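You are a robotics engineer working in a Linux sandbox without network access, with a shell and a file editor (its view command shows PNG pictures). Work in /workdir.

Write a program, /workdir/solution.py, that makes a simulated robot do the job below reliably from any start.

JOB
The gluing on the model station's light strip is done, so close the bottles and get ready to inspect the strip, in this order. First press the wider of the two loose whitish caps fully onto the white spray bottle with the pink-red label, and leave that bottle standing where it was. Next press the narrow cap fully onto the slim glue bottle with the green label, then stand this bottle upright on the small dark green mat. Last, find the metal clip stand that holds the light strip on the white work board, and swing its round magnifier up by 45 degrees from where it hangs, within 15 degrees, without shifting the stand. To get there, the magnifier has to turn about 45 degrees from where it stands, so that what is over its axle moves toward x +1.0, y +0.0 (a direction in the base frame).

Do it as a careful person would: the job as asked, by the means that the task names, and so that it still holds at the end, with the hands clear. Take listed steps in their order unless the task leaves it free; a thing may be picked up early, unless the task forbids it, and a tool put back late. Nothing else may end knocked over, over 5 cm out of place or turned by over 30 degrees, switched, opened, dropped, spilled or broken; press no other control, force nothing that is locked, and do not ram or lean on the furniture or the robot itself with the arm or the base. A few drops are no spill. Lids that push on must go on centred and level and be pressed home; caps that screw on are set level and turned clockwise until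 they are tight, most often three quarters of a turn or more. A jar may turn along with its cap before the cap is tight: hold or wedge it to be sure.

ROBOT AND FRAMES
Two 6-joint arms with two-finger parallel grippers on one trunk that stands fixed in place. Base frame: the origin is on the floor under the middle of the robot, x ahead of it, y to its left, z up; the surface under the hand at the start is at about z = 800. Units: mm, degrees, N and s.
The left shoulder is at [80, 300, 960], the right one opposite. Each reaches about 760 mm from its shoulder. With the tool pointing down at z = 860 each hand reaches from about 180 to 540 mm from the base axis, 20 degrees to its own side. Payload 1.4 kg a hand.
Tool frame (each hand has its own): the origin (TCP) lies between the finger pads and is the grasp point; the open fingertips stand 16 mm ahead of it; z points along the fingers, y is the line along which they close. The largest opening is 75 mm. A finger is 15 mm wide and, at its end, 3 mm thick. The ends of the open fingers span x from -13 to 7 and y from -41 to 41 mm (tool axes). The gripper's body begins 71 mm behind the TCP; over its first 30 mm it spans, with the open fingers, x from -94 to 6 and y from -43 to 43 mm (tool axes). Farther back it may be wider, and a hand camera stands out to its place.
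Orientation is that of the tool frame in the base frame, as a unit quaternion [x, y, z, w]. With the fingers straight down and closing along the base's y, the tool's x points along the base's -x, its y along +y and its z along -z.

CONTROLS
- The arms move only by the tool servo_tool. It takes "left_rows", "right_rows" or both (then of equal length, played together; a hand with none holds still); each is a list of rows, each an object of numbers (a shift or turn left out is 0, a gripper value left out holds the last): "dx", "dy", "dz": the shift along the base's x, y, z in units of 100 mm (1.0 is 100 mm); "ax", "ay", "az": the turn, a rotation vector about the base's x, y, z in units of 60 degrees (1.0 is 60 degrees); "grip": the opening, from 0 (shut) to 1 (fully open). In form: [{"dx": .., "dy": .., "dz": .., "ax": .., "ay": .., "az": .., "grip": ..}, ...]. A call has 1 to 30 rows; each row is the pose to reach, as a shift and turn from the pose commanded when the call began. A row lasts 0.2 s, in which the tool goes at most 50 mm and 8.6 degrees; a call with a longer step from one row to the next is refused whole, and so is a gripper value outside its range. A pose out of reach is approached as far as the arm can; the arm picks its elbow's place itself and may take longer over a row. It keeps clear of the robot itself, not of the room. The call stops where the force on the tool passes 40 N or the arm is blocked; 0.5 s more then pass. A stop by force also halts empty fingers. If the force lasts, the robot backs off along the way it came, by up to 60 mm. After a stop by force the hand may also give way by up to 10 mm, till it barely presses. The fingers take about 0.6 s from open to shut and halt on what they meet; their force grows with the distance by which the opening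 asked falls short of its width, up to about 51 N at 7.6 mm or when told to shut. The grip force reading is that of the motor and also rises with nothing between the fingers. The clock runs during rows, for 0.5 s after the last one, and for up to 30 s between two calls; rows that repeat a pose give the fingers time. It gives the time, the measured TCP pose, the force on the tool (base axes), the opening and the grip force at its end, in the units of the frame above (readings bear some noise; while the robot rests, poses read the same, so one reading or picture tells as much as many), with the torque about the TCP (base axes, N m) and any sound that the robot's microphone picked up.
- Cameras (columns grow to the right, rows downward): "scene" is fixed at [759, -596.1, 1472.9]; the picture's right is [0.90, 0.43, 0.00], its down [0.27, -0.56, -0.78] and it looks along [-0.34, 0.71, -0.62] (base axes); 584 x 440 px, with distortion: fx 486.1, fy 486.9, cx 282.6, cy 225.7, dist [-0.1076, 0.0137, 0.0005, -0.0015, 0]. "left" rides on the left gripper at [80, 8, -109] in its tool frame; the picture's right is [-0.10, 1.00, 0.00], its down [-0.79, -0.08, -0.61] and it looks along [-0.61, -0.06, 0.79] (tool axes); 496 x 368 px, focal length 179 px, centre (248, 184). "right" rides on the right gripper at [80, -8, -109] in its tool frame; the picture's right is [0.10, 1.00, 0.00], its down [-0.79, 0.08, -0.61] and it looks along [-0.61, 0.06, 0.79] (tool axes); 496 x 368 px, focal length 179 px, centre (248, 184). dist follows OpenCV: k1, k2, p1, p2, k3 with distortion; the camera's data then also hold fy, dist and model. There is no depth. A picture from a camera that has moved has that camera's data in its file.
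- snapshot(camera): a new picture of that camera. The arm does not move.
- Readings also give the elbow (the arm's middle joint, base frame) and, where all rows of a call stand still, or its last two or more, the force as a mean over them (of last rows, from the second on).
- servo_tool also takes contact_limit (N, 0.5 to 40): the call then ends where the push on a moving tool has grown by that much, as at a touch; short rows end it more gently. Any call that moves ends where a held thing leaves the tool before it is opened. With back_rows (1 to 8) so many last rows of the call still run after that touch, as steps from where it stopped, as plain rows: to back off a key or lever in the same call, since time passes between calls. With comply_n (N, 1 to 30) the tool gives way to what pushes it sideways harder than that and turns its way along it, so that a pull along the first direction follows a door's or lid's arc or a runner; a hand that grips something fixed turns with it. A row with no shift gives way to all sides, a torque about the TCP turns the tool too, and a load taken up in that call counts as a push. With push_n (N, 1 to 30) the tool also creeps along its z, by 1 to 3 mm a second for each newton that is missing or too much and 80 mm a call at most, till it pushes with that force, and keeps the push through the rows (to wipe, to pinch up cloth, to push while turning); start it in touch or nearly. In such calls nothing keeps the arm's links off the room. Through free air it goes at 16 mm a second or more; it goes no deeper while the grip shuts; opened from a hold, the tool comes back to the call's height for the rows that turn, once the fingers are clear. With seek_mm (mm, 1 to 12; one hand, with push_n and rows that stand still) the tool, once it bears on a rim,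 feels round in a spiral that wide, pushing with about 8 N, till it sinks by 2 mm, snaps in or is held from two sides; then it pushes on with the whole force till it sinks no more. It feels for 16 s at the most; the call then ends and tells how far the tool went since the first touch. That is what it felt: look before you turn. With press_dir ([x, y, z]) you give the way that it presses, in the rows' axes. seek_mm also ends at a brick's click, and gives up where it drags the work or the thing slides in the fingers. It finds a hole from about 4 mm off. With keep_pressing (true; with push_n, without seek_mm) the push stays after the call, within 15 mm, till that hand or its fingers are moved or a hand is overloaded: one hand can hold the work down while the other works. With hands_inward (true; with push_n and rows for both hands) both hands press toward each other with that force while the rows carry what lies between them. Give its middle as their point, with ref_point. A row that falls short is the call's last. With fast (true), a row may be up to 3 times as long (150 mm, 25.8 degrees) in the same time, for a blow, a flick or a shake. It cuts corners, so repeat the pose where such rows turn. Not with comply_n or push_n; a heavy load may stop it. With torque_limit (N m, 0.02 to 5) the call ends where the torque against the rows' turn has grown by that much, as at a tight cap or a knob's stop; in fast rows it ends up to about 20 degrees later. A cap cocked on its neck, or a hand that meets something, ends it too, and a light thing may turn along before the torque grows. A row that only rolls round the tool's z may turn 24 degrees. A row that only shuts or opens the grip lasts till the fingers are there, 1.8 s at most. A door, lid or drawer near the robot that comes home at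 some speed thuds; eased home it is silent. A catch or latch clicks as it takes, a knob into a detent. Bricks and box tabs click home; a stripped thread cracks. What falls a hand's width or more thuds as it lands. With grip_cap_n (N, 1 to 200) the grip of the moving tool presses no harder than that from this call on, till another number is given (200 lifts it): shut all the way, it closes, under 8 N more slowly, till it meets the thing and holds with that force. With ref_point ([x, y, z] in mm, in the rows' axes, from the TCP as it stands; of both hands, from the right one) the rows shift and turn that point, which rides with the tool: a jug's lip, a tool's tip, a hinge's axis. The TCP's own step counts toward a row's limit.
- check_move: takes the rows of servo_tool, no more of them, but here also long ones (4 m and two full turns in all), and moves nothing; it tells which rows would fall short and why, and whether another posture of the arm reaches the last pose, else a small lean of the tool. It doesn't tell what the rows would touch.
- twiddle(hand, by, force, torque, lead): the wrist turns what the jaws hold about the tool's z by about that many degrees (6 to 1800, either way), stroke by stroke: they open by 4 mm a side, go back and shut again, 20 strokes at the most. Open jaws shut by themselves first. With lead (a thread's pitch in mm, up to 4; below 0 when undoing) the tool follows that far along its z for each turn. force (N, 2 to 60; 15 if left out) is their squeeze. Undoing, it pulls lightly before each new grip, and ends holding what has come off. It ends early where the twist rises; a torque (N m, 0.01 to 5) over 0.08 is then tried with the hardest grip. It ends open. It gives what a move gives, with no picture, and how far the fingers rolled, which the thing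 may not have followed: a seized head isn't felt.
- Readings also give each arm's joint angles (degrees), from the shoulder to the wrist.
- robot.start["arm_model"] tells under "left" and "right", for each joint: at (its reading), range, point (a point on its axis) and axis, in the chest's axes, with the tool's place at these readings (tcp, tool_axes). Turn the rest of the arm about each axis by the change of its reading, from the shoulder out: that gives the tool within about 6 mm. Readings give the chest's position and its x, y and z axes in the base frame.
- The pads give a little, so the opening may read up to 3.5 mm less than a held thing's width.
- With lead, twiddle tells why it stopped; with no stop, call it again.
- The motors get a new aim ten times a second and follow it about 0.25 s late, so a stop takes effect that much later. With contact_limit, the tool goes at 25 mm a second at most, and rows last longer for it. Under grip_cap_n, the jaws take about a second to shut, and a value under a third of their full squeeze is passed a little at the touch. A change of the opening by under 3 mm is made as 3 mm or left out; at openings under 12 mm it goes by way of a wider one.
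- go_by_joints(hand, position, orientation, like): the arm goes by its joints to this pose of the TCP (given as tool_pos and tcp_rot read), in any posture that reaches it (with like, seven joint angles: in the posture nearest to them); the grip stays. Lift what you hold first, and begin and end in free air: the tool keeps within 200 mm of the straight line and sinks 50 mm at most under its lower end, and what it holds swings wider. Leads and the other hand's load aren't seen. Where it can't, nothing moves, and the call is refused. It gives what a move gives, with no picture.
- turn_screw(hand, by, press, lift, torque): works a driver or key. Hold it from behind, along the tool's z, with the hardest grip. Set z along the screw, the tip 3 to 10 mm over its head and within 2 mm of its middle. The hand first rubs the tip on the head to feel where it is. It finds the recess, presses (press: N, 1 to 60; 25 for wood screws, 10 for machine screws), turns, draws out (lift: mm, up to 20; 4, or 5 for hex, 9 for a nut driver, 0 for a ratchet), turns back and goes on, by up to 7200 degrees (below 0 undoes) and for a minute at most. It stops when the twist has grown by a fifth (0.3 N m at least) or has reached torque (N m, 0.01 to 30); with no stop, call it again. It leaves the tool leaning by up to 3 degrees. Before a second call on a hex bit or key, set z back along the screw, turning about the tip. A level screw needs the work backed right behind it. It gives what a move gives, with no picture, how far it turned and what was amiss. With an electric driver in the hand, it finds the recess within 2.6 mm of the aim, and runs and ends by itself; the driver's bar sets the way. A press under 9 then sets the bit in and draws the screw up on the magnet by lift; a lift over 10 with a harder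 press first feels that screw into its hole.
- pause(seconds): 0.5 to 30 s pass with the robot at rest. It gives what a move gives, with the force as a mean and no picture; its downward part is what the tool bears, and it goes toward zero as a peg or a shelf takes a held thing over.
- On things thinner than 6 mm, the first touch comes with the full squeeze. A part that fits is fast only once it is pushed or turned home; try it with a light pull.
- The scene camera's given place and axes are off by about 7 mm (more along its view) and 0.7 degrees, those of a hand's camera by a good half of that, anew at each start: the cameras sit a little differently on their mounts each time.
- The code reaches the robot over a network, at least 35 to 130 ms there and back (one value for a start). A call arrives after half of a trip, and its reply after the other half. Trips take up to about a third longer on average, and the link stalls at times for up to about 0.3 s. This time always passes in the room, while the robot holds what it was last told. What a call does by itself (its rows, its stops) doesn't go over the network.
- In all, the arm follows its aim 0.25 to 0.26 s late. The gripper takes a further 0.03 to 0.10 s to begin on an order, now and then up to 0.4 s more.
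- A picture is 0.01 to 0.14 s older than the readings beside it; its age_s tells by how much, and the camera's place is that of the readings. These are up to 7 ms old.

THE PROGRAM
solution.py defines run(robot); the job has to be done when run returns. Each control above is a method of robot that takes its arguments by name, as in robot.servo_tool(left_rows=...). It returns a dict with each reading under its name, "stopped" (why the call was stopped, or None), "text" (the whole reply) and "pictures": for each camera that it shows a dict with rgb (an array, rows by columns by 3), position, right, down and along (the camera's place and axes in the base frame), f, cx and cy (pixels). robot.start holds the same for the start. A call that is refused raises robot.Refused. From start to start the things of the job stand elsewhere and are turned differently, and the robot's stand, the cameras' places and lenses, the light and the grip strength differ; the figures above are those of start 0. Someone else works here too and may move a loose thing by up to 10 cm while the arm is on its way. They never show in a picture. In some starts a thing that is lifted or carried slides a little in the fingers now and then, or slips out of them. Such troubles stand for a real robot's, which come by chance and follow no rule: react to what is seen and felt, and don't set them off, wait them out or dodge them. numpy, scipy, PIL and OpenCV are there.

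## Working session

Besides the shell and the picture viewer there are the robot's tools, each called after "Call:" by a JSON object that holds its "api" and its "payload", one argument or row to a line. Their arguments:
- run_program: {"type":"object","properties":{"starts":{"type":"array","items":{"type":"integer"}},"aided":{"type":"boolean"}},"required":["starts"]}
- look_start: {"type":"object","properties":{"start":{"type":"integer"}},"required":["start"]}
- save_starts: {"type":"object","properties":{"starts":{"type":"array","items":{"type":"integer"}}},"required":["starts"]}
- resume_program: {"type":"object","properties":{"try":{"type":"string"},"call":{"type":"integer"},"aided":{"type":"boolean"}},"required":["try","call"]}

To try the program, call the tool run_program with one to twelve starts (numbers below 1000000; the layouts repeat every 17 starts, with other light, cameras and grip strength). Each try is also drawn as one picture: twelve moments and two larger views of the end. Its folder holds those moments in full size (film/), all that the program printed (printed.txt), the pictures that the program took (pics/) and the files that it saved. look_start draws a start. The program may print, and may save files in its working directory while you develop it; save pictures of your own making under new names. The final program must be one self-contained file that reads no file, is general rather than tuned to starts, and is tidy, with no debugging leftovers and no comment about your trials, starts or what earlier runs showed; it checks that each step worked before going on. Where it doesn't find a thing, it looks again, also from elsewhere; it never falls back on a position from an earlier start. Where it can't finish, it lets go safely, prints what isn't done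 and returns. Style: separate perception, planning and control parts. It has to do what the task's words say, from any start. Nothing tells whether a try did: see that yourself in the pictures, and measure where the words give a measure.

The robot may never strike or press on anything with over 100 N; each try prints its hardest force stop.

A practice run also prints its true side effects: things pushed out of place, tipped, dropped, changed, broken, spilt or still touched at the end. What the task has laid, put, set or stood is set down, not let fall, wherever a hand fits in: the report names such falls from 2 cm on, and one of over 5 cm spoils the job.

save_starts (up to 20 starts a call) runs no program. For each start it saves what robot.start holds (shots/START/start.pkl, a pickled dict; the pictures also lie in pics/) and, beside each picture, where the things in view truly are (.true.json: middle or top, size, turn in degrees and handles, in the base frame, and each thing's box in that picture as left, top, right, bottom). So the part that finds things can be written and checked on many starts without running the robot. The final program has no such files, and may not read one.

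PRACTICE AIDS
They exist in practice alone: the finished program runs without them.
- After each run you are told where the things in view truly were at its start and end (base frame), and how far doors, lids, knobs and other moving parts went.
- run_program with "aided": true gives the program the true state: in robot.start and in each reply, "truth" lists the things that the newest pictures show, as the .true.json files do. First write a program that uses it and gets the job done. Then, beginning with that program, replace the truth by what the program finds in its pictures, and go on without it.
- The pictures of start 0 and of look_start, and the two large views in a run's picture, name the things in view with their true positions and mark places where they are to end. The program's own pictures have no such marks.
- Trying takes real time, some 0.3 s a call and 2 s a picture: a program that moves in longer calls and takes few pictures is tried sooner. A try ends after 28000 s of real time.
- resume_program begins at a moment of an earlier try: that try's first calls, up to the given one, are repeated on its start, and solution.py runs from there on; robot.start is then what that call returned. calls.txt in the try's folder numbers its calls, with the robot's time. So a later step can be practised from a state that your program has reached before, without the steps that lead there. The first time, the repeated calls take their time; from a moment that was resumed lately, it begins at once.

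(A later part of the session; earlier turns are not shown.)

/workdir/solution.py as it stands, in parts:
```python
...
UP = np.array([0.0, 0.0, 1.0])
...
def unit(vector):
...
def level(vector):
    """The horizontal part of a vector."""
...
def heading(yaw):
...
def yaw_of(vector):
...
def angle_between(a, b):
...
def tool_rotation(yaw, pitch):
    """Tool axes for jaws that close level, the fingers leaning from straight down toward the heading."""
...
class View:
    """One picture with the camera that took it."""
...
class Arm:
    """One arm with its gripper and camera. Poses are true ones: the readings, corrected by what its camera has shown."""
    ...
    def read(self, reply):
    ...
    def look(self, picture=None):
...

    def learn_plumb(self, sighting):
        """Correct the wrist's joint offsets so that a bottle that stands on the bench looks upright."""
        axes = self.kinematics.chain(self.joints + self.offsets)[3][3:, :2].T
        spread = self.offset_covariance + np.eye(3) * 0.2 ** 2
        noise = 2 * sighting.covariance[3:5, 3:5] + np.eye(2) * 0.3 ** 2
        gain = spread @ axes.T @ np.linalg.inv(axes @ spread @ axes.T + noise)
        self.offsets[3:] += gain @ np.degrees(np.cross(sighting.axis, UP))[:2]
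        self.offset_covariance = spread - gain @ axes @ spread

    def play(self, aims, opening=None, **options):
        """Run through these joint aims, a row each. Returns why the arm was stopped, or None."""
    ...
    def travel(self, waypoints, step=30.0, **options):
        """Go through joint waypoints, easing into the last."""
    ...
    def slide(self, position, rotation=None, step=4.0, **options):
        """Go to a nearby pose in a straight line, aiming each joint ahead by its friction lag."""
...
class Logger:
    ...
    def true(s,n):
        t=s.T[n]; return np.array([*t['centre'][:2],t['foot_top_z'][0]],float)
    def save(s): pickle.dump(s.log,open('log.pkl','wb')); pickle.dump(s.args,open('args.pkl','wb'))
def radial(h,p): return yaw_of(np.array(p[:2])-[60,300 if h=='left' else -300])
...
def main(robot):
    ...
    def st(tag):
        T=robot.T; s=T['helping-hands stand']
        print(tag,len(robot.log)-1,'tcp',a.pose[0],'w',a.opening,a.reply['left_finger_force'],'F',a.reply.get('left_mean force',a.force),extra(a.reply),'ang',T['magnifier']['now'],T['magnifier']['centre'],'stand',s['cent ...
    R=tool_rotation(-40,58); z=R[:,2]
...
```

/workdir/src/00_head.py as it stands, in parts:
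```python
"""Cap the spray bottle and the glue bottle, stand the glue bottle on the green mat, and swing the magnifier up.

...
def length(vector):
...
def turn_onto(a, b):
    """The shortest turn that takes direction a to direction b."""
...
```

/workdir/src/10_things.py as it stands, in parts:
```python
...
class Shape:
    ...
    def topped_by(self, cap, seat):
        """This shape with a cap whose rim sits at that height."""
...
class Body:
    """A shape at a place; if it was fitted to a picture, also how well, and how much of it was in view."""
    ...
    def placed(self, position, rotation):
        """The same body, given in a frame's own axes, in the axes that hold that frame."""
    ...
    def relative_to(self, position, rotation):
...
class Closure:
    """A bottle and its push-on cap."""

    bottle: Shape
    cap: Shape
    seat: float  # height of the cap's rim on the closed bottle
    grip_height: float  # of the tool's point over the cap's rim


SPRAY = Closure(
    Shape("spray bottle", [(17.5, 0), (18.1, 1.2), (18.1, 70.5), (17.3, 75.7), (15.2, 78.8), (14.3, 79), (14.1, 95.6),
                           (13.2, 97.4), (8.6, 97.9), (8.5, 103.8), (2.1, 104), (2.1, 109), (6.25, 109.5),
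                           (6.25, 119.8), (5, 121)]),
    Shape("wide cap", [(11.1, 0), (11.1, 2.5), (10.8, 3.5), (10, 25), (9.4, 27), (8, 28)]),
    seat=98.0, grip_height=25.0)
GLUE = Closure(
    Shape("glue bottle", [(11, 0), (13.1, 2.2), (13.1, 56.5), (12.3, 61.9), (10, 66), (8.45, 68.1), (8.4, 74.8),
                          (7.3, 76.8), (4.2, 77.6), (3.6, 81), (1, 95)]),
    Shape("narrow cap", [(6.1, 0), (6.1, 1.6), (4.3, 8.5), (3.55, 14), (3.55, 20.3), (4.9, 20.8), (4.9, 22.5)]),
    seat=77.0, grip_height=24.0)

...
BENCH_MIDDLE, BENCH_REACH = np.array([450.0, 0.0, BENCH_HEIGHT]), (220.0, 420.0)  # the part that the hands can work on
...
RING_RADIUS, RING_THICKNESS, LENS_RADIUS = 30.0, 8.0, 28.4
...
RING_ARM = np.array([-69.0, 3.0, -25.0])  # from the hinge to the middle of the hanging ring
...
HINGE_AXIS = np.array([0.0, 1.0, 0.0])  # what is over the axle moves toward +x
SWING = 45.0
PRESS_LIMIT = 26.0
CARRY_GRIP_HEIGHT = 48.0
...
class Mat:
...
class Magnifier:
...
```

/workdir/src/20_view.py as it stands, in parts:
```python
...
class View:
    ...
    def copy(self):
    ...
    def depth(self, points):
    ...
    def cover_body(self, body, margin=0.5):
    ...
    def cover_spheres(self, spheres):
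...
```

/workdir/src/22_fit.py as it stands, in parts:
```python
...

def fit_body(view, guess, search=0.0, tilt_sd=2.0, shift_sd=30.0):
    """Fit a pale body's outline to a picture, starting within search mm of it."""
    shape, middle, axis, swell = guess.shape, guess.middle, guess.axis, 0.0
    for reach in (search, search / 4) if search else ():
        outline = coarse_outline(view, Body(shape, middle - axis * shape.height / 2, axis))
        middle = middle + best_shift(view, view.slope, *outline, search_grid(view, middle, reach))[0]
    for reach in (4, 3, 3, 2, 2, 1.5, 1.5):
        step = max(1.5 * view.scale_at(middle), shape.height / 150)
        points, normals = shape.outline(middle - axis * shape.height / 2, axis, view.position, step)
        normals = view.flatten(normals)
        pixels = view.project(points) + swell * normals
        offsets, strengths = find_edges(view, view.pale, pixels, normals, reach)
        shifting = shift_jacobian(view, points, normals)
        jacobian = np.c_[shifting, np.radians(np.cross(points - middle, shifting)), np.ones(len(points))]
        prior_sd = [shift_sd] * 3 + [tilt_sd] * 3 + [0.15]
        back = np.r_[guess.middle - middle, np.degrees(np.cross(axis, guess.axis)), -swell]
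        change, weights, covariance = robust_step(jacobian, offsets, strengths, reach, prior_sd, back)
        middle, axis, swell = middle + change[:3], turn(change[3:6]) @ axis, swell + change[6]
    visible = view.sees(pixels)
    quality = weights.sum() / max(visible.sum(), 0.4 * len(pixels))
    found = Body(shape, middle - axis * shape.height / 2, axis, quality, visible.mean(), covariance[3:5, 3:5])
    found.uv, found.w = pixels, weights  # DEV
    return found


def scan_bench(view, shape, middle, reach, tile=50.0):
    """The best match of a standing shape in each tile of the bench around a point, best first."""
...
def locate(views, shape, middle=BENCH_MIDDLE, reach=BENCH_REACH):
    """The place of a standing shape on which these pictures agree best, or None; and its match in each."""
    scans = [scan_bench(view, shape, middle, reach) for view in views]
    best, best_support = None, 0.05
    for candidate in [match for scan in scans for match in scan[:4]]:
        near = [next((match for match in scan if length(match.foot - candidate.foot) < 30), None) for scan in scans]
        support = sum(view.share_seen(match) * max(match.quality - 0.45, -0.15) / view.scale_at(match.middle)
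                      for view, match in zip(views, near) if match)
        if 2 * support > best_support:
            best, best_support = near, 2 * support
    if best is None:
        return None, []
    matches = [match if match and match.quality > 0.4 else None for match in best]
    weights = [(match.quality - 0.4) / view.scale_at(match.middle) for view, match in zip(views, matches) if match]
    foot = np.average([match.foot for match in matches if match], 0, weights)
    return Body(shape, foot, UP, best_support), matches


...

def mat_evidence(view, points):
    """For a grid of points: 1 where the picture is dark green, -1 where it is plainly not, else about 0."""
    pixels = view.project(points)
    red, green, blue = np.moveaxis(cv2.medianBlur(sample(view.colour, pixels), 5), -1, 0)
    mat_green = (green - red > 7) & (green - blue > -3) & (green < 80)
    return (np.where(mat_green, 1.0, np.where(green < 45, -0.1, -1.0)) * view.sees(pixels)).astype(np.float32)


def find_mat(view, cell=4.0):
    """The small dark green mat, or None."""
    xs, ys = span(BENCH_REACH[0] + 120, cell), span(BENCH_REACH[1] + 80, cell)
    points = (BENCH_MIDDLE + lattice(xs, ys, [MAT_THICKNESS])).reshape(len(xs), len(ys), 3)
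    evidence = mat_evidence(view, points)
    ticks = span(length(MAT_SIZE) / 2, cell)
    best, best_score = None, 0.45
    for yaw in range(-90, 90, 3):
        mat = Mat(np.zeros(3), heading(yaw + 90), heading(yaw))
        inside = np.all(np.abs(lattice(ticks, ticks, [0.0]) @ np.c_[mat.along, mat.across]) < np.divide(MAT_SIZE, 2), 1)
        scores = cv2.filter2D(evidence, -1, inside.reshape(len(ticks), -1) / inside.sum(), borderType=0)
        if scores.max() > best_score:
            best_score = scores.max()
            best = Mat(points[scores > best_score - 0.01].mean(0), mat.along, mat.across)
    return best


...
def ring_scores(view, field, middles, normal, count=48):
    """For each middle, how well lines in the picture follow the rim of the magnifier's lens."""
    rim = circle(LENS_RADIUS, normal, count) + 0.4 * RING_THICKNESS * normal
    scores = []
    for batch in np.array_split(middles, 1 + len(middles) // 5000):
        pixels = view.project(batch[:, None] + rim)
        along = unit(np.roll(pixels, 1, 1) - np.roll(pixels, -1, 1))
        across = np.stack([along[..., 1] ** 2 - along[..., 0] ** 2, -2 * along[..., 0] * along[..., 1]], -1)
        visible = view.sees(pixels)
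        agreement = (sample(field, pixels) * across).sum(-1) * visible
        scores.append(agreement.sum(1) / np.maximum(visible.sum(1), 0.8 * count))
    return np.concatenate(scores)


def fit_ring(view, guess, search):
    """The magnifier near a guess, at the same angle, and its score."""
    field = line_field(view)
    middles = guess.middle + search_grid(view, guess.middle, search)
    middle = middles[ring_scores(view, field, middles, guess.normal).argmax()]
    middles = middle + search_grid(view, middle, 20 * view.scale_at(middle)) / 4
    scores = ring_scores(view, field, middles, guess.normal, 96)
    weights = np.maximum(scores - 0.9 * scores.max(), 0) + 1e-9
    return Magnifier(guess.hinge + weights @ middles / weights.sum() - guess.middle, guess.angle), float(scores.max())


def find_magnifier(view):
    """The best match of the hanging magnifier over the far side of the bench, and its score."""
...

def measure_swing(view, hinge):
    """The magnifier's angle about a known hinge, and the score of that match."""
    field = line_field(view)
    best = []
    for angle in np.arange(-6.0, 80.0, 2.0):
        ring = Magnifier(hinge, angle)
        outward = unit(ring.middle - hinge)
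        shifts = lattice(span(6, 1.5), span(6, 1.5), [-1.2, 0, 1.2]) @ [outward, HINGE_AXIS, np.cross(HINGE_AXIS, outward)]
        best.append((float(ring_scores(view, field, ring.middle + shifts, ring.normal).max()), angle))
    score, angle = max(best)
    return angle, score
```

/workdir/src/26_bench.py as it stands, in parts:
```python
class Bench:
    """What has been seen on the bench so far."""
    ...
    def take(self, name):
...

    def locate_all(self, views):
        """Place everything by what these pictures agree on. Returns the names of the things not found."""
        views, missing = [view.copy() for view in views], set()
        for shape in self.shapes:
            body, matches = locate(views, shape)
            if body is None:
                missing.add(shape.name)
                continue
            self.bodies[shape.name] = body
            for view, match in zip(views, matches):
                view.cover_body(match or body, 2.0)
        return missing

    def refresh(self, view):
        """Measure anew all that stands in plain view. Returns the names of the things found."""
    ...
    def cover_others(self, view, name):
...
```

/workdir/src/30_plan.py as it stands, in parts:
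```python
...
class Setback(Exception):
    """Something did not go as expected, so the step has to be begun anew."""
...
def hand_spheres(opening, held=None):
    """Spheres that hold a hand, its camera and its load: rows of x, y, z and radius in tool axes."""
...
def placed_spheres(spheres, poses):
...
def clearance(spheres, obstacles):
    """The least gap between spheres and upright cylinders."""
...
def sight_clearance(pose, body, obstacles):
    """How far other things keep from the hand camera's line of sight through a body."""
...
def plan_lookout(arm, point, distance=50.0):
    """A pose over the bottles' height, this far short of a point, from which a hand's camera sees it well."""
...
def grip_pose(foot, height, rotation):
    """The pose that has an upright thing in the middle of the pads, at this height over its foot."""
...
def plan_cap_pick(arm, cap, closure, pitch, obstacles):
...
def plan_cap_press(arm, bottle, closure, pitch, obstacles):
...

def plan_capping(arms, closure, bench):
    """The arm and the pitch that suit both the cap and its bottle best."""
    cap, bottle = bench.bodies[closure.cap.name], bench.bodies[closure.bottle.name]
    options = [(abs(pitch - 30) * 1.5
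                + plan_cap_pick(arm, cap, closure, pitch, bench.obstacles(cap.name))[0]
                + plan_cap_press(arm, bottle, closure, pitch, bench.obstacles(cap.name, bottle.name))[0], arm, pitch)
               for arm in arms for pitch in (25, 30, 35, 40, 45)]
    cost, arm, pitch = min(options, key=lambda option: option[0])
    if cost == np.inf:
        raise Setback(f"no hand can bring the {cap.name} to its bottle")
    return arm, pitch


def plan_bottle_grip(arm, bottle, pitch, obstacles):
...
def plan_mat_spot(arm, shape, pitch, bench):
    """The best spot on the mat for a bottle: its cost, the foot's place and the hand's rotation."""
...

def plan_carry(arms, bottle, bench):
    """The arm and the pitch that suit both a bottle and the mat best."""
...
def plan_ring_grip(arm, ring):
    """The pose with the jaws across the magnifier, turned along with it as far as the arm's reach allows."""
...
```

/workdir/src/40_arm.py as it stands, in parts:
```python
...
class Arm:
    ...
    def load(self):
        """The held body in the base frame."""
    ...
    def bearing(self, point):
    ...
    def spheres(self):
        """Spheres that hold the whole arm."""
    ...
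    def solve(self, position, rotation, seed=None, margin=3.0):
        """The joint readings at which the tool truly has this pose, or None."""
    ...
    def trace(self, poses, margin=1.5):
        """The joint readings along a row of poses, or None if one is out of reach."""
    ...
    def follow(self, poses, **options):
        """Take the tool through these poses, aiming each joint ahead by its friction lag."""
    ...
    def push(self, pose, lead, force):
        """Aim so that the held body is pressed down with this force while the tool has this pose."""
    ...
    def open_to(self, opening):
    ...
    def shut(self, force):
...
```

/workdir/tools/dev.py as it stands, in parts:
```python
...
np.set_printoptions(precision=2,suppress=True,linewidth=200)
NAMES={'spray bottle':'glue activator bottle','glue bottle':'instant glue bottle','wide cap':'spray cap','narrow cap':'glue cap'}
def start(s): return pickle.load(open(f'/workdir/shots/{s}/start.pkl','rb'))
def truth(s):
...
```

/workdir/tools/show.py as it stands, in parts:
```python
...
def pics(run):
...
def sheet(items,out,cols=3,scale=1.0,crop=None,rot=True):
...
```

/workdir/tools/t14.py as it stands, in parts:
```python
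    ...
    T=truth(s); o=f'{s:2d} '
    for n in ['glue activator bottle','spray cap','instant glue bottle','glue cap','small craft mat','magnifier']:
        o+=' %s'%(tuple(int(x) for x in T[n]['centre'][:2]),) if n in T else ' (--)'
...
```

```bash
cd /workdir && cat > src/50_job.py <<'E'


class Job:
    """The steps of the job, each with its checks."""

    ATTEMPTS = 5
    CAP_GRIP, BOTTLE_GRIP, RING_GRIP = 22.0, 12.0, 3.0
    # Places for the left hand to look round from, mirrored for the right: x, y, yaw and pitch.
    SURVEY_PLACES = [(340, 200, -20, 20), (450, 230, -45, 30), (290, 140, -30, 10), (330, 340, 10, 20)]

    def __init__(self, robot):
        self.robot = robot
        self.arms = [Arm(robot, "left"), Arm(robot, "right")]
        self.bench = Bench()
        self.surveys = 0

    def do(self):
        steps = [("find the things", self.find_station),
                 ("cap the spray bottle", lambda: self.close(SPRAY)),
                 ("cap the glue bottle", lambda: self.close(GLUE)),
                 ("stand the glue bottle on the mat", self.stand_on_mat),
                 ("swing the magnifier up", self.raise_magnifier)]
        for arm in self.arms:
            arm.slide(level(arm.pose[0]) + LOOKOUT_HEIGHT * UP, tool_rotation(0, 10), step=20.0)
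        for index, (name, step) in enumerate(steps):
            if not self.attempt(name, step):
                print("Not done:", "; ".join(name for name, _ in steps[index:]))
                break
        else:
            print("All done.")
        self.attempt("clear the hands", self.clear_hands)

    def attempt(self, name, step):
        for count in range(self.ATTEMPTS):
            try:
                if count:
                    self.clear_hands()
                    self.survey()
                step()
                return True
            except Setback as setback:
                print(f"While trying to {name}: {setback}.")
        return False

    # ---- Moving about and looking ----

    def obstacles(self, arm, *ignored):
        other = next(other for other in self.arms if other is not arm)
        position, rotation = other.pose
        hand = [np.r_[point[:2], 2000, 75] for point in (position, position + rotation @ CAMERA_PLACE)]
        return np.vstack([self.bench.obstacles(*ignored), hand])

    def go(self, arm, pose, *ignored):
        arm.travel(pose, self.obstacles(arm, *ignored), 28.0 if arm.held is None else 16.0)

    def rest(self, *arms):
        for arm in arms:
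            pose = np.array([310.0, 400.0 * arm.side, LOOKOUT_HEIGHT + 35]), tool_rotation(20 * arm.side, 20)
            if length(arm.pose[0] - pose[0]) > 30:
                self.go(arm, pose)

    def clear_hands(self):
        for arm in self.arms:
            if arm.held is not None:
                self.put_aside(arm)
            elif arm.opening < 20:
                arm.open_to(40)
        self.rest(*self.arms)

    def scene_view(self):
        view = View(self.robot.snapshot(camera="scene")["pictures"]["scene"])
        for arm in self.arms:
            view.cover_spheres(arm.spheres())
        return view

    def survey(self):
        """Place all loose things and the mat, looking from one place after another until none is missing."""
        self.rest(*self.arms)
        views = [self.scene_view()]
        self.bench.mat = self.bench.mat or find_mat(views[0])
        for _ in self.SURVEY_PLACES:
            x, y, yaw, pitch = self.SURVEY_PLACES[self.surveys % len(self.SURVEY_PLACES)]
            self.surveys += 1
            for arm in self.arms:
                arm.open_to(FULL_OPENING)
                self.go(arm, (np.array([x, y * arm.side, LOOKOUT_HEIGHT + 25]), tool_rotation(yaw * arm.side, pitch)))
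                views.append(arm.look())
                bottle = find_any_bottle(views[-1], self.bench.shapes)
                if bottle is not None:
                    arm.learn_plumb(views[-1], bottle)
                self.bench.mat = self.bench.mat or find_mat(views[-1])
            self.rest(*self.arms)
            missing = self.bench.locate_all(views) | (set() if self.bench.mat else {"mat"})
            if not missing:
                return
        raise Setback("could not find the " + " and the ".join(sorted(missing)))

    def look_over(self, arm, name):
        """Bring a hand's camera over a thing, and measure it and all around it."""
        for _ in range(3):
            expected = self.bench.bodies[name].foot
            self.go(arm, plan_lookout(arm, expected))
            view, pose = arm.look(), arm.pose
            found = [self.bench.bodies[name] for name in self.bench.refresh(view)]
            bottles = [body for body in found if body.shape.height > 50]
            if bottles:
                arm.learn_plumb(view, min(bottles, key=lambda bottle: np.trace(bottle.tilt_covariance)))
            for body in found:
                self.bench.put(Body(body.shape, body.relative_to(*pose).placed(*arm.pose).foot, UP))
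            if name not in [body.name for body in found]:
                raise Setback(f"the {name} is not where it was seen")
            if length(level(self.bench.bodies[name].foot - expected)) < 35:
                return self.bench.bodies[name]
        raise Setback(f"the {name} does not stay in one place")

    def measure(self, arm, name, view=None, plumb=False):
        """Measure a standing thing from close by."""
        view, known = view or arm.look(), self.bench.bodies[name]
        self.bench.cover_others(view, name)
        if arm.held is not None:
            view.cover_body(arm.load)
        body = fit_body(view, known, search=12.0, tilt_sd=2.0 if known.shape.height > 50 else 0.5)
        if body.quality < 0.5 or body.seen < 0.3 or length(body.foot - known.foot) > 22:
            raise Setback(f"the {name} is not where it was")
        if plumb:
            body = arm.learn_plumb(view, body)
        self.bench.put(Body(body.shape, body.foot, UP))
        return body

    # ---- Picking up and setting down ----

    def pick(self, arm, name, rotation, heights, width, force):
        """Come down on a thing by these heights of the tool over its foot, grip it and lift it."""
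        arm.open_to(2 * self.bench.bodies[name].shape.radius + 22)
        self.go(arm, grip_pose(self.bench.bodies[name].foot, heights[0], rotation))
        for count, height in enumerate(heights[1:] + heights[-1:] * 3):
            body = self.measure(arm, name)
            position = grip_pose(body.foot, height, rotation)[0]
            if count >= len(heights) - 1 and (length(position - arm.pose[0]) < 1.5 or count == len(heights) + 1):
                break
            arm.slide(position, rotation)
        if length(position - arm.pose[0]) > 4:
            raise Setback(f"the jaws do not get round the {name}")
        arm.shut(force)
        if abs(arm.opening - width) > 3.5:
            arm.open_to(2 * body.shape.radius + 22)
            raise Setback(f"the jaws did not close on the {name}")
        seen = Body(body.shape, body.foot, UP).relative_to(*arm.pose)
        arm.held = Body(body.shape, seen.foot * [1, 0, 1], unit(seen.axis * [1, 0, 1]))
        self.bench.take(name)
        arm.slide(arm.pose[0] + 20 * UP)

    def check_load(self, arm, view):
        """See where the held thing sits between the jaws now."""
        found = fit_body(view, arm.load, tilt_sd=3.0, shift_sd=3.0)
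        if found.quality > 0.6:
            seen = found.relative_to(*arm.pose)
            arm.held = Body(found.shape, seen.foot, arm.held.axis)

    def set_down(self, arm, surface):
        """Lower the held thing until the surface bears it, let it go and rise."""
        position, rotation = arm.pose
        stalls = 0
        while stalls < 2:
            height = arm.pose[0][2]
            position = position - 3 * UP
            arm.slide(position, rotation, step=1.5)
            at_rest = height - arm.pose[0][2] < 1.2 and arm.load.foot[2] < surface + 14
            stalls = stalls + 1 if at_rest or arm.pose[0][2] - position[2] > 12 else 0
        arm.slide(arm.pose[0] - 1.5 * UP)
        body = arm.load
        arm.open_to(2 * body.shape.radius + 22)
        self.bench.put(Body(body.shape, body.foot, UP))
        arm.slide(arm.pose[0] + 30 * UP, step=8.0)

    def put_aside(self, arm):
        raise NotImplementedError

    # ---- The steps ----

    def find_station(self):
        if not self.surveys:
            self.survey()
        mat = self.bench.mat
        for along in (160, -160, 320, 0, -320):
            point = mat.middle + along * mat.along
            arm = min(self.arms, key=lambda arm: length(point - arm.base))
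            self.rest(*[other for other in self.arms if other is not arm])
            self.go(arm, plan_lookout(arm, point, 120.0))
            magnifier, score = find_magnifier(arm.look())
            if score > 0.5:
                self.bench.magnifier = magnifier
                return
        raise Setback("could not find the magnifier")

    def close(self, closure):
        """Press a cap onto its bottle."""
        arm, pitch = plan_capping(self.arms, closure, self.bench)
        self.rest(*[other for other in self.arms if other is not arm])
        self.look_over(arm, closure.bottle.name)
        cap = self.look_over(arm, closure.cap.name)
        rotation = plan_cap_pick(arm, cap, closure, pitch, self.obstacles(arm, cap.name))[1]
        if rotation is None:
            raise Setback(f"the {arm.name} hand cannot get at the {cap.name}")
        heights = [closure.grip_height + rise for rise in (28, 12, 0)]
        self.pick(arm, cap.name, rotation, heights, closure.grip_width, self.CAP_GRIP)
        self.check_load(arm, arm.look())
        self.fit_cap(arm, closure, pitch)
        self.press(arm, closure)
        bottle = self.bench.bodies[closure.bottle.name]
        arm.open_to(2 * cap.shape.radius + 16)
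        arm.slide(arm.pose[0] + 30 * UP, step=8.0)
        self.bench.put(Body(closure.bottle.topped_by(closure.cap, closure.seat), bottle.foot, UP))
        self.measure(arm, bottle.name)

    def fit_cap(self, arm, closure, pitch):
        """Centre the held cap over its bottle and lower it until it is just over its seat."""
        bottle = self.look_over(arm, closure.bottle.name)
        rotation = plan_cap_press(arm, bottle, closure, pitch, self.obstacles(arm, bottle.name))[1]
        if rotation is None:
            raise Setback(f"the {arm.name} hand cannot get at the {bottle.name}")
        rotation = turn_onto(rotation @ arm.held.axis, UP) @ rotation

        def over(body, height):
            return body.foot + height * UP - rotation @ arm.held.foot

        top = closure.bottle.height
        self.go(arm, (over(bottle, top + 18), rotation))
        for count in range(7):
            view = arm.look()
            self.check_load(arm, view)
            bottle = self.measure(arm, bottle.name, view, plumb=True)
            miss = bottle.point(top) - arm.load.foot
            if length(level(miss)) < (0.9 if count < 5 else 1.8) and miss[2] > -8:
                break
            arm.slide(over(bottle, top + (9 if count == 0 else 5)), rotation)
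        else:
            raise Setback(f"the {closure.cap.name} does not come to rest over its bottle")
        for height in (top - 6, closure.seat + 6):
            arm.slide(over(bottle, height), rotation, step=3.0)

    def press(self, arm, closure):
        """Press ever harder until the cap snaps home, then ease off."""
        start, rotation = arm.pose
        lead = arm.aim - arm.joints
        arm.sounds.clear()
        for force in np.arange(2.0, PRESS_LIMIT + 1, 2.0):
            seated = arm.sounds[-1:] == ["snap"]
            arm.push((level(start) + arm.pose[0][2] * UP, rotation), lead, force)
            if seated or length(level(arm.pose[0] - start)) > 9:
                break
        for force in np.arange(force - 4, 0, -4):
            arm.push((level(start) + arm.pose[0][2] * UP, rotation), 0.0, force)
        arm.push(arm.pose, 0.0, 0.0)
        if arm.sounds[-1:] != ["snap"]:
            raise Setback(f"the {closure.cap.name} did not snap on")

    def stand_on_mat(self):
        name = GLUE.bottle.name
        arm, pitch = plan_carry(self.arms, self.bench.bodies[name], self.bench)
        self.rest(*[other for other in self.arms if other is not arm])
        self.go(arm, plan_lookout(arm, self.bench.mat.middle))
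        self.bench.mat = find_mat(arm.look()) or self.bench.mat
        bottle = self.look_over(arm, name)
        rotation = plan_bottle_grip(arm, bottle, pitch, self.obstacles(arm, name))[1]
        _, foot, final_rotation = plan_mat_spot(arm, bottle.shape, pitch, self.bench)
        if rotation is None or foot is None:
            raise Setback(f"the {arm.name} hand cannot carry the {name}")
        heights = [CARRY_GRIP_HEIGHT + rise for rise in (30, 0)]
        self.pick(arm, name, rotation, heights, 2 * bottle.shape.radius - 1, self.BOTTLE_GRIP)
        self.check_load(arm, arm.look())
        final_rotation = turn_onto(final_rotation @ arm.held.axis, UP) @ final_rotation
        self.go(arm, (foot + 22 * UP - final_rotation @ arm.held.foot, final_rotation))
        self.check_load(arm, arm.look())
        self.set_down(arm, foot[2])
        self.look_over(arm, name)

    def raise_magnifier(self):
        arm = min(self.arms, key=lambda arm: length(self.bench.magnifier.middle - arm.base))
        self.rest(*[other for other in self.arms if other is not arm])
        arm.open_to(FULL_OPENING)
        vantage = plan_lookout(arm, self.bench.magnifier.middle, 100.0)
        self.go(arm, vantage)
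        ring, score = fit_ring(arm.look(), self.bench.magnifier, 25.0)
        self.bench.magnifier = ring
        for _ in range(3):
            self.swing(arm, ring, SWING + 3)
            self.go(arm, vantage)
            angle, score = measure_swing(arm.look(), ring.hinge)
            self.bench.magnifier = ring = Magnifier(ring.hinge, angle)
            if abs(angle - SWING) < 7:
                return
        raise Setback("the magnifier does not stay at its angle")

    def swing(self, arm, ring, goal):
        """Take the magnifier lightly by its rim and lead it along its arc."""
        position, rotation = plan_ring_grip(arm, ring)
        self.go(arm, (position - 60 * rotation[:, 2], rotation))
        for back in (30, 15, 0):
            ring, score = fit_ring(arm.look(), ring, 15.0)
            if score < 0.45:
                raise Setback("lost sight of the magnifier")
            position, rotation = plan_ring_grip(arm, ring)
            arm.slide(position - back * rotation[:, 2], rotation)
        arm.shut(self.RING_GRIP)
        if abs(arm.opening - 2 * RING_RADIUS) > 4:
            arm.open_to(FULL_OPENING)
            raise Setback("the jaws did not close on the magnifier")
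        gripped = (ring.middle - arm.pose[0]) @ arm.pose[1]
        aimed = reached = ring.angle
        for _ in range(4):
            angles = np.linspace(aimed, np.clip(aimed + goal - reached, goal - 20, goal + 20), 2 + int(abs(goal - reached) / 2))
            arm.follow([plan_ring_grip(arm, Magnifier(ring.hinge, angle)) for angle in angles[1:]])
            aimed, reached = angles[-1], ring.angle_at(arm.pose[0] + arm.pose[1] @ gripped)
            if abs(reached - goal) < 3:
                break
        arm.play([arm.joints] * 2)
        arm.open_to(FULL_OPENING)
        self.bench.magnifier = Magnifier(ring.hinge, reached)
        arm.slide(arm.pose[0] - 60 * arm.pose[1][:, 2], step=8.0)


def run(robot):
    Job(robot).do()
E
python - <<'E'
p='/workdir/src/10_things.py'; s=open(p).read()
s=s.replace("    grip_height: float  # of the tool's point over the cap's rim\n","    grip_height: float  # of the tool's point over the cap's rim\n    grip_width: float  # the opening of jaws that hold the cap\n")
s=s.replace("grip_height=25.0)","grip_height=25.0, grip_width=19.5)").replace("grip_height=24.0)","grip_height=24.0, grip_width=9.5)")
s+='''
    def angle_at(self, point):
        """The angle at which the ring's middle comes nearest to a point."""
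        offset = point - self.hinge
        return float(np.degrees(np.arctan2(np.cross(RING_ARM, offset) @ HINGE_AXIS, RING_ARM @ offset)))
'''
open(p,'w').write(s)
p='/workdir/src/22_fit.py'; s=open(p).read()
s=s.replace('''def mat_evidence(''','''def find_any_bottle(view, shapes):
    """The bottle that a picture shows best, measured in full; or None."""
    matches = [match for shape in shapes if shape.height > 50
               for match in scan_bench(view, shape, BENCH_MIDDLE, BENCH_REACH)[:1]]
    bottles = [fit_body(view, match, search=25.0, tilt_sd=4.0) for match in matches]
    bottles = [bottle for bottle in bottles if bottle.quality > 0.6 and bottle.seen > 0.7 and bottle.tilt < 10]
    return min(bottles, key=lambda bottle: np.trace(bottle.tilt_covariance), default=None)


def mat_evidence(''')
open(p,'w').write(s)
E
cat > tools/hooks.py <<'E'


# ---------------- DEV hooks
import pickle, traceback, time as _time, sys as _sys
np.set_printoptions(precision=1,suppress=True,linewidth=220)
TN={'spray bottle':'glue activator bottle','glue bottle':'instant glue bottle','wide cap':'spray cap','narrow cap':'glue cap'}
class Logger:
    def __init__(s,robot):
        s._r=robot; s.start=robot.start; s.Refused=robot.Refused; s.log=[('start',robot.start)]; s.T={}; s.args=[None]; s.views=[]; s.ev=[]; s._t(robot.start); s.fresh=set()
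    def _t(s,rep):
        if rep.get('truth') is not None: s.fresh={t['name'] for t in rep['truth']}
        for t in rep.get('truth') or []: s.T[t['name']]=t
    def __getattr__(s,n):
        f=getattr(s._r,n)
        def call(**kw):
            st=[fr.name for fr in traceback.extract_stack()[:-1] if fr.name not in('<lambda>','wrapped','call','play','follow')]
            tag='/'.join(st[st.index('do')+1:]) if 'do' in st else ''
            tag=tag.replace('attempt/','')
            rep=f(**kw); s._t(rep); s.log.append((f'{len(s.log)} {tag}',rep)); s.args.append((n,kw))
            if rep.get('heard') or rep.get('stopped'): P('  !!',tag,'heard',rep.get('heard'),'stopped',rep.get('stopped'))
            return rep
        return call
    def true(s,n):
        t=s.T.get(TN.get(n,n))
        if t is None: return np.full(3,np.nan)
        return np.array([*t['centre'][:2],t['foot_top_z'][0]],float) if 'foot_top_z' in t else np.array(t['centre'])
    def save(s): pickle.dump(s.log,open('log.pkl','wb')); pickle.dump(s.args,open('args.pkl','wb')); pickle.dump(s.views,open('views.pkl','wb')); pickle.dump(s.ev,open('ev.pkl','wb'))
LG=None
_out=[]
def P(*a): _out.append(' '.join([str(len(LG.log)-1)]+[('%.2f'%x if isinstance(x,(float,np.floating)) else str(x)) for x in a]))
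_print=print
def print(*a): P('PRINT',*a); _print(len(LG.log)-1,*a)
def hook(owner,name,after):
    f=getattr(owner,name) if not isinstance(owner,dict) else owner[name]
    def wrapped(*a,**k):
        r=f(*a,**k); after(r,*a,**k); return r
    if isinstance(owner,dict): owner[name]=wrapped
    else: setattr(owner,name,wrapped)
def B(b): return None if b is None else dict(name=b.name,foot=b.foot,axis=b.axis,q=b.quality,seen=b.seen,h=b.shape.height)
def tstate(n):
    t=LG.T.get(TN.get(n,n),{}); return (t.get('centre'),t.get('tilt'))
def _look(v,a):
    LG.views.append(dict(call=len(LG.log)-1,tag=LG.log[-1][0],arm=a.name,position=v.position,rotation=v.rotation,pose=a.pose,opening=a.opening,held=B(a.held),hidden=np.packbits(v.hidden),T=dict(LG.T),bodies={k:B(b) for k,b in JOB.bench.bodies.items()},joints=a.joints,offsets=a.offsets.copy()))
hook(Arm,'look',_look)
hook(Job,'scene_view',lambda v,j:LG.views.append(dict(call=len(LG.log)-1,tag=LG.log[-1][0],arm='scene',position=v.position,rotation=v.rotation,hidden=np.packbits(v.hidden),T=dict(LG.T))))
hook(Arm,'learn_plumb',lambda r,a,v,b:P('   plumb',a.name,b.name,'tilt',np.degrees(b.axis[:2]),'off',a.offsets[3:]))
def _fit(r,v,g,**k):
    P('   fit',r.name,r.foot,'err',r.foot-LG.true(r.name),'moved',r.foot-g.foot,'tilt %.1f q %.2f seen %.2f'%(r.tilt,r.quality,r.seen),'d %.0f'%v.depth(r.middle),LG.log[-1][0].split(' ')[-1])
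    LG.ev.append(('fit',len(LG.log)-1,B(r),k))
hook(globals(),'fit_body',_fit)
hook(Bench,'locate_all',lambda r,b,v:[P('located',n,x.foot,'err',x.foot-LG.true(n),'support',x.quality) for n,x in b.bodies.items()]+[P('missing',r)])
hook(globals(),'find_mat',lambda r,v,**k:P('mat',r and (r.middle,r.middle-LG.true('small craft mat'),yaw_of(r.across))))
hook(globals(),'fit_ring',lambda r,v,g,s:P('   ring',r[0].middle,'err',r[0].middle-LG.true('magnifier'),'score',r[1]))
hook(globals(),'measure_swing',lambda r,v,h:P('swing',r,'true',LG.T['magnifier']['now'] if 'magnifier' in LG.T else None))
hook(globals(),'plan_capping',lambda r,*a:P('plan capping',r[0].name,r[1]))
hook(globals(),'plan_carry',lambda r,*a:P('plan carry',r[0].name,r[1]))
def _push(r,a,pose,lead,f):
    n=a.held.name; b={'wide cap':'spray bottle','narrow cap':'glue bottle'}[n]; u=unit(level(pose[1][:,2])); F=np.array([u,np.cross(UP,u),UP])
    P('   push',f,'at',F@(a.load.foot-JOB.bench.bodies[b].point(98 if n=='wide cap' else 77)),'w',a.opening,'F',np.array(LG.log[-1][1].get(a.name+'_mean force',[0,0,0])),tstate(n),tstate(b))
hook(Arm,'push',_push)
hook(Arm,'shut',lambda r,a,f:P('shut',a.name,'w',a.opening,'f',LG.log[-1][1][a.name+'_finger_force']))
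def _slide(r,a,p,rot=None,**k):
    P('   slide',a.name,'miss',a.pose[0]-p,*((a.held.name,a.load.foot,'w',a.opening,tstate(a.held.name)) if a.held is not None else ()))
hook(Arm,'slide',_slide)
hook(Arm,'travel',lambda r,a,g,*x:P('go',a.name,g[0],'yaw %.0f pitch %.0f'%(yaw_of(g[1][:,2]),angle_between(g[1][:,2],-UP)),'miss',a.pose[0]-g[0],'rows',len(LG.args[-1][1][a.name+'_rows']),'t',LG.log[-1][1].get('time')))
def _follow(r,a,poses,**k):
    if 'swing' in LG.log[-1][0] and 'magnifier' in LG.T:
        s=LG.T.get('helping-hands stand',{}); P('   follow','miss',a.pose[0]-poses[-1][0],'w',a.opening,'ring',LG.T['magnifier']['now'],'stand',s.get('centre'),s.get('yaw'),s.get('tilt'))
hook(Arm,'follow',_follow)
JOB=None
def run(robot):
    global LG,JOB
    LG=Logger(robot); t0=_time.process_time()
    try:
        JOB=Job(LG); JOB.do()
    except Exception:
        print(traceback.format_exc()[-1500:])
    finally:
        P('cpu',_time.process_time()-t0,'time',LG.log[-1][1].get('time'))
        LG.save(); open('trace.txt','w').write('\n'.join(_out)+'\n')
E
cat > tools/build.sh <<'E'
#!/bin/bash
cd /workdir
if [ "$1" = final ]; then cat src/*.py | grep -v '# DEV' > solution.py; else cat src/*.py tools/hooks.py $1 > solution.py; fi
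python -c "import ast;ast.parse(open('/workdir/solution.py').read())" && wc -l solution.py
E
chmod +x tools/build.sh; tools/build.sh
cat > tools/t15.py <<'E'
from dev import *
class R:
    def __init__(s,S): s.start=S
for s in range(17):
    S=start(s);T=truth(s); t=time.time(); r=R(S); J=Job(r); b=J.bench
    for sh in list(b.shapes): b.put(Body(sh,np.r_[T[NAMES[sh.name]]['centre'][:2],800.],UP))
    b.mat=Mat(np.r_[T['small craft mat']['centre'][:2],804.],heading(90),heading(0)); b.magnifier=Magnifier(np.array(T['magnifier']['pivot']))
    o=f'{s:2d} '
    for c in (SPRAY,GLUE):
        a,p=plan_capping(J.arms,c,b); cap=b.bodies[c.cap.name]; bo=b.bodies[c.bottle.name]
        c1,r1=plan_cap_pick(a,cap,c,p,b.obstacles(cap.name)); c2,r2=plan_cap_press(a,bo,c,p,b.obstacles(cap.name,bo.name))
        o+='| %s %d pick %.0f sw %.0f press %.0f sw %.0f'%(a.name[0],p,c1,yaw_of(r1[:,2])-a.bearing(cap.foot),c2,yaw_of(r2[:,2])-a.bearing(bo.foot))
        b.take(cap.name); b.put(Body(c.bottle.topped_by(c.cap,c.seat),bo.foot,UP))
    bo=b.bodies['glue bottle']; a,p=plan_carry(J.arms,bo,b); c1,r1=plan_bottle_grip(a,bo,p,b.obstacles(bo.name)); c2,f,r2=plan_mat_spot(a,bo.shape,p,b)
    o+='| %s %d grip %.0f sw %.0f spot %.0f %s'%(a.name[0],p,c1,yaw_of(r1[:,2])-a.bearing(bo.foot),c2,f-b.mat.middle)
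    o+='| ring '+' '.join('%.0f'%angle_between(plan_ring_grip(J.arms[0],Magnifier(b.magnifier.hinge,x))[1][:,2],-UP) for x in(0,25,48,65))
    print(o,'%.1fs'%(time.time()-t))
E
cd tools && python t15.py
```

```text
1487 solution.py
 0 | r 30 pick 1 sw 0 press 0 sw 0| l 30 pick 0 sw 0 press 0 sw -0| l 55 grip 0 sw -0 spot 4 [0. 0. 0.]| ring 58 48 55 57 2.4s
 1 | r 30 pick 0 sw 0 press 0 sw -0| l 30 pick 0 sw -0 press 0 sw 0| l 55 grip 0 sw 0 spot 4 [0. 0. 0.]| ring 58 41 46 50 1.4s
 2 | r 30 pick 0 sw -0 press 0 sw 0| r 30 pick 13 sw -24 press 3 sw 0| l 55 grip 0 sw 0 spot 4 [0. 0. 0.]| ring 58 41 40 45 1.2s
 3 | r 30 pick 0 sw 0 press 0 sw 0| l 30 pick 0 sw 0 press 2 sw 0| r 55 grip 4 sw 0 spot 4 [0. 0. 0.]| ring 58 52 57 60 3.1s
 4 | r 30 pick 0 sw 0 press 0 sw 0| l 30 pick 5 sw -24 press 1 sw 0| r 55 grip 8 sw -24 spot 4 [0. 0. 0.]| ring 58 52 57 60 3.2s
 5 | r 30 pick 0 sw 0 press 1 sw 0| l 30 pick 0 sw 0 press 6 sw 24| r 55 grip 1 sw 0 spot 3 [0. 0. 0.]| ring 58 41 46 50 1.3s
 6 | r 30 pick 5 sw 24 press 0 sw 0| l 30 pick 0 sw -0 press 0 sw -0| l 55 grip 0 sw -0 spot 5 [0. 0. 0.]| ring 58 41 49 51 1.9s
 7 | l 30 pick 3 sw 0 press 1 sw -0| l 30 pick 7 sw -36 press 0 sw 0| r 55 grip 3 sw 0 spot 4 [0. 0. 0.]| ring 58 48 55 57 2.3s
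 8 | r 30 pick 10 sw 48 press 0 sw 0| l 30 pick 0 sw 0 press 0 sw 0| r 55 grip 1 sw 0 spot 2 [0. 0. 0.]| ring 58 41 39 44 1.0s
 9 | r 30 pick 0 sw 0 press 0 sw 0| l 25 pick 34 sw 0 press 0 sw 0| l 55 grip 0 sw 0 spot 4 [0. 0. 0.]| ring 58 41 47 50 1.3s
10 | r 30 pick 0 sw -0 press 1 sw 0| r 35 pick 5 sw 0 press 3 sw -0| r 55 grip 3 sw 0 spot 2 [0. 0. 0.]| ring 58 41 39 44 1.0s
11 | r 30 pick 0 sw 0 press 0 sw 0| l 30 pick 0 sw 0 press 0 sw 0| l 55 grip 0 sw 0 spot 5 [0. 0. 0.]| ring 58 50 55 58 2.3s
12 | r 35 pick 13 sw -12 press 0 sw 0| l 30 pick 7 sw -36 press 0 sw 0| l 55 grip 0 sw -0 spot 3 [0. 0. 0.]| ring 58 41 39 43 1.0s
13 | r 30 pick 0 sw 0 press 1 sw 0| l 30 pick 34 sw 60 press 0 sw -0| l 55 grip 0 sw -0 spot 4 [0. 0. 0.]| ring 58 41 46 50 1.3s
14 | r 30 pick 0 sw 0 press 0 sw -0| l 30 pick 23 sw -24 press 0 sw 0| l 55 grip 0 sw 0 spot 7 [0. 0. 0.]| ring 58 41 49 51 1.8s
15 | r 30 pick 0 sw 0 press 0 sw -0| l 30 pick 16 sw -60 press 0 sw 0| l 55 grip 0 sw 0 spot 5 [0. 0. 0.]| ring 58 50 55 58 2.3s
16 | r 30 pick 0 sw 0 press 0 sw -0| l 30 pick 0 sw 0 press 1 sw 0| r 55 grip 4 sw 0 spot 4 [0. 0. 0.]| ring 58 52 57 60 2.9s
```

```bash
cd /workdir/tools && cat > t16.py <<'E'
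from dev import *
class R:
    def __init__(s,S): s.start=S
for s in (8,9,13):
    S=start(s);T=truth(s); t=time.time(); r=R(S); J=Job(r); b=J.bench
    for sh in list(b.shapes): b.put(Body(sh,np.r_[T[NAMES[sh.name]]['centre'][:2],800.],UP))
    b.mat=Mat(np.r_[T['small craft mat']['centre'][:2],804.],heading(90),heading(0)); b.magnifier=Magnifier(np.array(T['magnifier']['pivot']))
    cap=b.bodies['narrow cap']
    for a in J.arms:
      for p in (25,30,35,40,45):
        print(s,a.name,p,[ (sw,round(clearance(placed_spheres(hand_spheres(34),[grip_pose(cap.foot,24,tool_rotation(a.bearing(cap.foot)+sw,p))]),b.obstacles('narrow cap'))),round(sight_clearance(grip_pose(cap.foot,24,tool_rotation(a.bearing(cap.foot)+sw,p)),cap,b.obstacles('narrow cap')))) for sw in (-60,-36,-12,0,12,36,60)])
    b.take('narrow cap'); b.take('wide cap')
    bo=b.bodies['glue bottle']
    for a in J.arms:
        print(a.name,[(p,round(plan_bottle_grip(a,bo,p,b.obstacles(bo.name))[0],1),round(plan_mat_spot(a,bo.shape,p,b)[0],1)) for p in (40,45,50,55,60)])
    a=J.arms[1]
    for p in (40,45,50,55): 
        pose=grip_pose(b.mat.middle,48,tool_rotation(a.bearing(b.mat.middle),p)); print(p,a.solve(*pose),clearance(placed_spheres(hand_spheres(52),[pose]),b.obstacles(bo.name)),sight_clearance(pose,Body(bo.shape,b.mat.middle,UP),b.obstacles(bo.name)))
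E
python t16.py
```

```text
8 left 25 [(-60, 50, 82), (-36, 50, 87), (-12, 38, 77), (0, 37, 65), (12, 39, 50), (36, 9, 17), (60, -2, 7)]
8 left 30 [(-60, 53, 82), (-36, 50, 87), (-12, 36, 77), (0, 32, 65), (12, 33, 50), (36, 9, 14), (60, -4, 3)]
8 left 35 [(-60, 57, 82), (-36, 51, 87), (-12, 34, 77), (0, 28, 65), (12, 27, 50), (36, 8, 12), (60, -3, 0)]
8 left 40 [(-60, 62, 80), (-36, 52, 87), (-12, 32, 77), (0, 24, 65), (12, 20, 50), (36, 9, 12), (60, -2, -1)]
8 left 45 [(-60, 65, 79), (-36, 55, 87), (-12, 31, 77), (0, 21, 65), (12, 15, 50), (36, 11, 11), (60, 0, -3)]
8 right 25 [(-60, 40, 45), (-36, 4, 12), (-12, 2, 11), (0, 20, 26), (12, 41, 43), (36, 37, 72), (60, 47, 87)]
8 right 30 [(-60, 34, 45), (-36, 3, 9), (-12, 1, 7), (0, 20, 24), (12, 34, 42), (36, 33, 72), (60, 48, 87)]
8 right 35 [(-60, 27, 45), (-36, 3, 7), (-12, 1, 5), (0, 20, 23), (12, 28, 42), (36, 30, 72), (60, 49, 87)]
8 right 40 [(-60, 21, 45), (-36, 4, 6), (-12, 2, 3), (0, 20, 23), (12, 21, 42), (36, 28, 72), (60, 50, 87)]
8 right 45 [(-60, 14, 45), (-36, 6, 5), (-12, 4, 3), (0, 20, 23), (12, 15, 42), (36, 26, 72), (60, 51, 87)]
left [(40, 0.0, np.float64(13.9)), (45, 0.0, np.float64(13.9)), (50, 0.0, np.float64(11.2)), (55, 0.0, np.float64(5.6)), (60, 0.0, np.float64(3.3))]
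right [(40, 0.6, np.float64(11.4)), (45, 0.6, np.float64(11.4)), (50, 0.6, np.float64(9.7)), (55, 0.6, np.float64(4.1)), (60, 0.6, np.float64(1.8))]
40 [24.76 39.41 87.59 13.   89.99 -0.  ] 36.498037547605485 -13.1
45 [24.76 36.88 94.8   3.32 89.99 -0.  ] 36.336013515365075 -11.686592400190056
50 [ 24.76  35.09 101.24  -6.33  89.99  -0.  ] 36.30803308208045 -3.2653704919518756
55 [ 24.76  34.05 107.   -16.04  89.99  -0.  ] 36.4151676942378 4.663418355498289
9 left 25 [(-60, -10, 21), (-36, -5, 8), (-12, -1, -6), (0, 4, -6), (12, -1, -6), (36, -5, 8), (60, -10, 21)]
9 left 30 [(-60, -10, 21), (-36, -9, 8), (-12, -8, -6), (0, -1, -6), (12, -8, -6), (36, -10, 8), (60, -10, 21)]
9 left 35 [(-60, -10, 21), (-36, -13, 8), (-12, -13, -6), (0, -4, -6), (12, -13, -6), (36, -13, 8), (60, -10, 21)]
9 left 40 [(-60, -10, 21), (-36, -13, 8), (-12, -12, -6), (0, -4, -6), (12, -12, -6), (36, -13, 8), (60, -9, 21)]
9 left 45 [(-60, -9, 21), (-36, -13, 8), (-12, -7, -6), (0, -2, -6), (12, -7, -6), (36, -13, 8), (60, -9, 21)]
9 right 25 [(-60, 0, -6), (-36, -4, 6), (-12, -11, 20), (0, -7, 24), (12, -2, 26), (36, -1, 25), (60, 0, 19)]
9 right 30 [(-60, -6, -6), (-36, -8, 6), (-12, -11, 20), (0, -6, 24), (12, -2, 26), (36, 0, 25), (60, 3, 18)]
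9 right 35 [(-60, -11, -6), (-36, -12, 6), (-12, -11, 20), (0, -5, 24), (12, -1, 26), (36, 2, 25), (60, 6, 18)]
9 right 40 [(-60, -10, -6), (-36, -13, 6), (-12, -11, 20), (0, -4, 24), (12, 0, 27), (36, 3, 25), (60, 8, 17)]
9 right 45 [(-60, -6, -6), (-36, -13, 6), (-12, -11, 20), (0, -4, 24), (12, 0, 27), (36, 5, 25), (60, 10, 17)]
left [(40, 0.0, np.float64(21.8)), (45, 0.0, np.float64(16.3)), (50, 0.0, np.float64(12.0)), (55, 0.0, np.float64(6.4)), (60, 0.0, np.float64(4.1))]
right [(40, 2.9, np.float64(12.3)), (45, 2.9, np.float64(12.3)), (50, 2.9, np.float64(10.6)), (55, 2.9, np.float64(5.1)), (60, 2.9, np.float64(2.7))]
40 [22.75 49.87 69.   21.12 90.    0.  ] 37.271805046412624 -13.1
45 [22.75 46.43 77.97 10.59 90.    0.  ] 37.0958826807259 -11.686592400190056
50 [22.75 43.96 85.61  0.42 90.    0.  ] 37.05460418132372 -3.2653704919518756
55 [22.75 42.36 92.2  -9.57 90.    0.  ] 37.14917914932391 4.567899949726661
13 left 25 [(-60, -9, 4), (-36, -13, 15), (-12, -7, 20), (0, -5, 20), (12, -8, 19), (36, -5, 12), (60, 4, 6)]
13 left 30 [(-60, -12, 4), (-36, -13, 15), (-12, -7, 20), (0, -5, 20), (12, -6, 19), (36, -3, 12), (60, 7, 5)]
13 left 35 [(-60, -13, 4), (-36, -11, 15), (-12, -6, 20), (0, -5, 20), (12, -4, 19), (36, 0, 11), (60, 9, 5)]
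13 left 40 [(-60, -13, 4), (-36, -11, 15), (-12, -5, 20), (0, -4, 20), (12, -2, 19), (36, 2, 10), (60, 11, -1)]
13 left 45 [(-60, -12, 4), (-36, -11, 15), (-12, -5, 20), (0, -2, 20), (12, -1, 19), (36, 4, 10), (60, 12, -3)]
13 right 25 [(-60, -6, 20), (-36, -6, 14), (-12, 1, 7), (0, 6, 5), (12, 12, 4), (36, 8, 5), (60, -3, 10)]
13 right 30 [(-60, -6, 20), (-36, -4, 14), (-12, 4, 7), (0, 9, 4), (12, 6, 3), (36, 10, 4), (60, 0, 9)]
13 right 35 [(-60, -5, 20), (-36, -2, 14), (-12, 6, 7), (0, 11, 4), (12, 1, 2), (36, 12, 3), (60, 3, 9)]
13 right 40 [(-60, -3, 20), (-36, 1, 14), (-12, 8, 2), (0, 12, -3), (12, -2, -6), (36, 14, -5), (60, 5, 7)]
13 right 45 [(-60, -1, 20), (-36, 2, 14), (-12, 9, 2), (0, 13, -6), (12, -4, -6), (36, 13, -6), (60, 6, 7)]
left [(40, 0.0, np.float64(18.3)), (45, 0.0, np.float64(12.5)), (50, 0.0, np.float64(11.1)), (55, 0.0, np.float64(5.9)), (60, 0.0, np.float64(3.6))]
right [(40, inf, np.float64(15.5)), (45, inf, np.float64(12.8)), (50, inf, np.float64(11.0)), (55, 4.7, np.float64(5.5)), (60, 4.7, np.float64(3.1))]
40 [27.08 55.65 58.27 26.07 90.   -0.  ] 35.63421183359388 -13.1
45 [27.08 51.4  68.85 14.75 90.   -0.  ] 35.48901028896296 -11.686592400190056
50 [27.08 48.43 77.45  4.13 90.   -0.  ] 35.477009080620164 -3.2653704919518756
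55 [27.08 46.46 84.67 -6.12 90.   -0.  ] 35.5991148837636 4.663418355498289
```

```bash
cd /workdir/tools && python - <<'E'
from show import *
P=pics('009_start0')
sel=[p for p in P if p[0] in ('24_h4','57_end','56_end','81_h4','114_end','113_end')]
print([(p[0],p[1]) for p in P if p[1]!='x'][:60])
sheet(sel,'/workdir/view/a.png',cols=3,scale=1.25)
E
```

```text
[('start', 'scene'), ('start', 'right'), ('start', 'left'), ('4', 'right'), ('6', 'right'), ('8', 'right'), ('10', 'right'), ('12', 'right'), ('14_held', 'right'), ('16_held', 'right'), ('19_h8', 'right'), ('21_h4', 'right'), ('23_h4', 'right'), ('24_h4', 'left'), ('26_h14', 'right'), ('27_h14', 'left'), ('29_h8', 'right'), ('30_h8', 'left'), ('34_f4', 'right'), ('35_f4', 'left'), ('38_f8', 'right'), ('39_f8', 'left'), ('42_f12', 'right'), ('43_f12', 'left'), ('46_f16', 'right'), ('47_f16', 'left'), ('49_f20', 'right'), ('50_f20', 'left'), ('52_eased', 'right'), ('53_eased', 'left'), ('56_end', 'right'), ('57_end', 'left'), ('61_end', 'left'), ('63_end', 'left'), ('65_end', 'left'), ('67_end', 'left'), ('69_end', 'left'), ('71_held', 'left'), ('73_held', 'left'), ('76_h8', 'left'), ('78_h4', 'left'), ('80_h4', 'left'), ('81_h4', 'right'), ('83_h12', 'left'), ('84_h12', 'right'), ('86_h7', 'left'), ('87_h7', 'right'), ('91_f4', 'left'), ('92_f4', 'right'), ('95_f8', 'left'), ('96_f8', 'right'), ('99_f12', 'left'), ('100_f12', 'right'), ('103_f16', 'left'), ('104_f16', 'right'), ('106_f20', 'left'), ('107_f20', 'right'), ('109_eased', 'left'), ('110_eased', 'right'), ('113_end', 'left')]
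```

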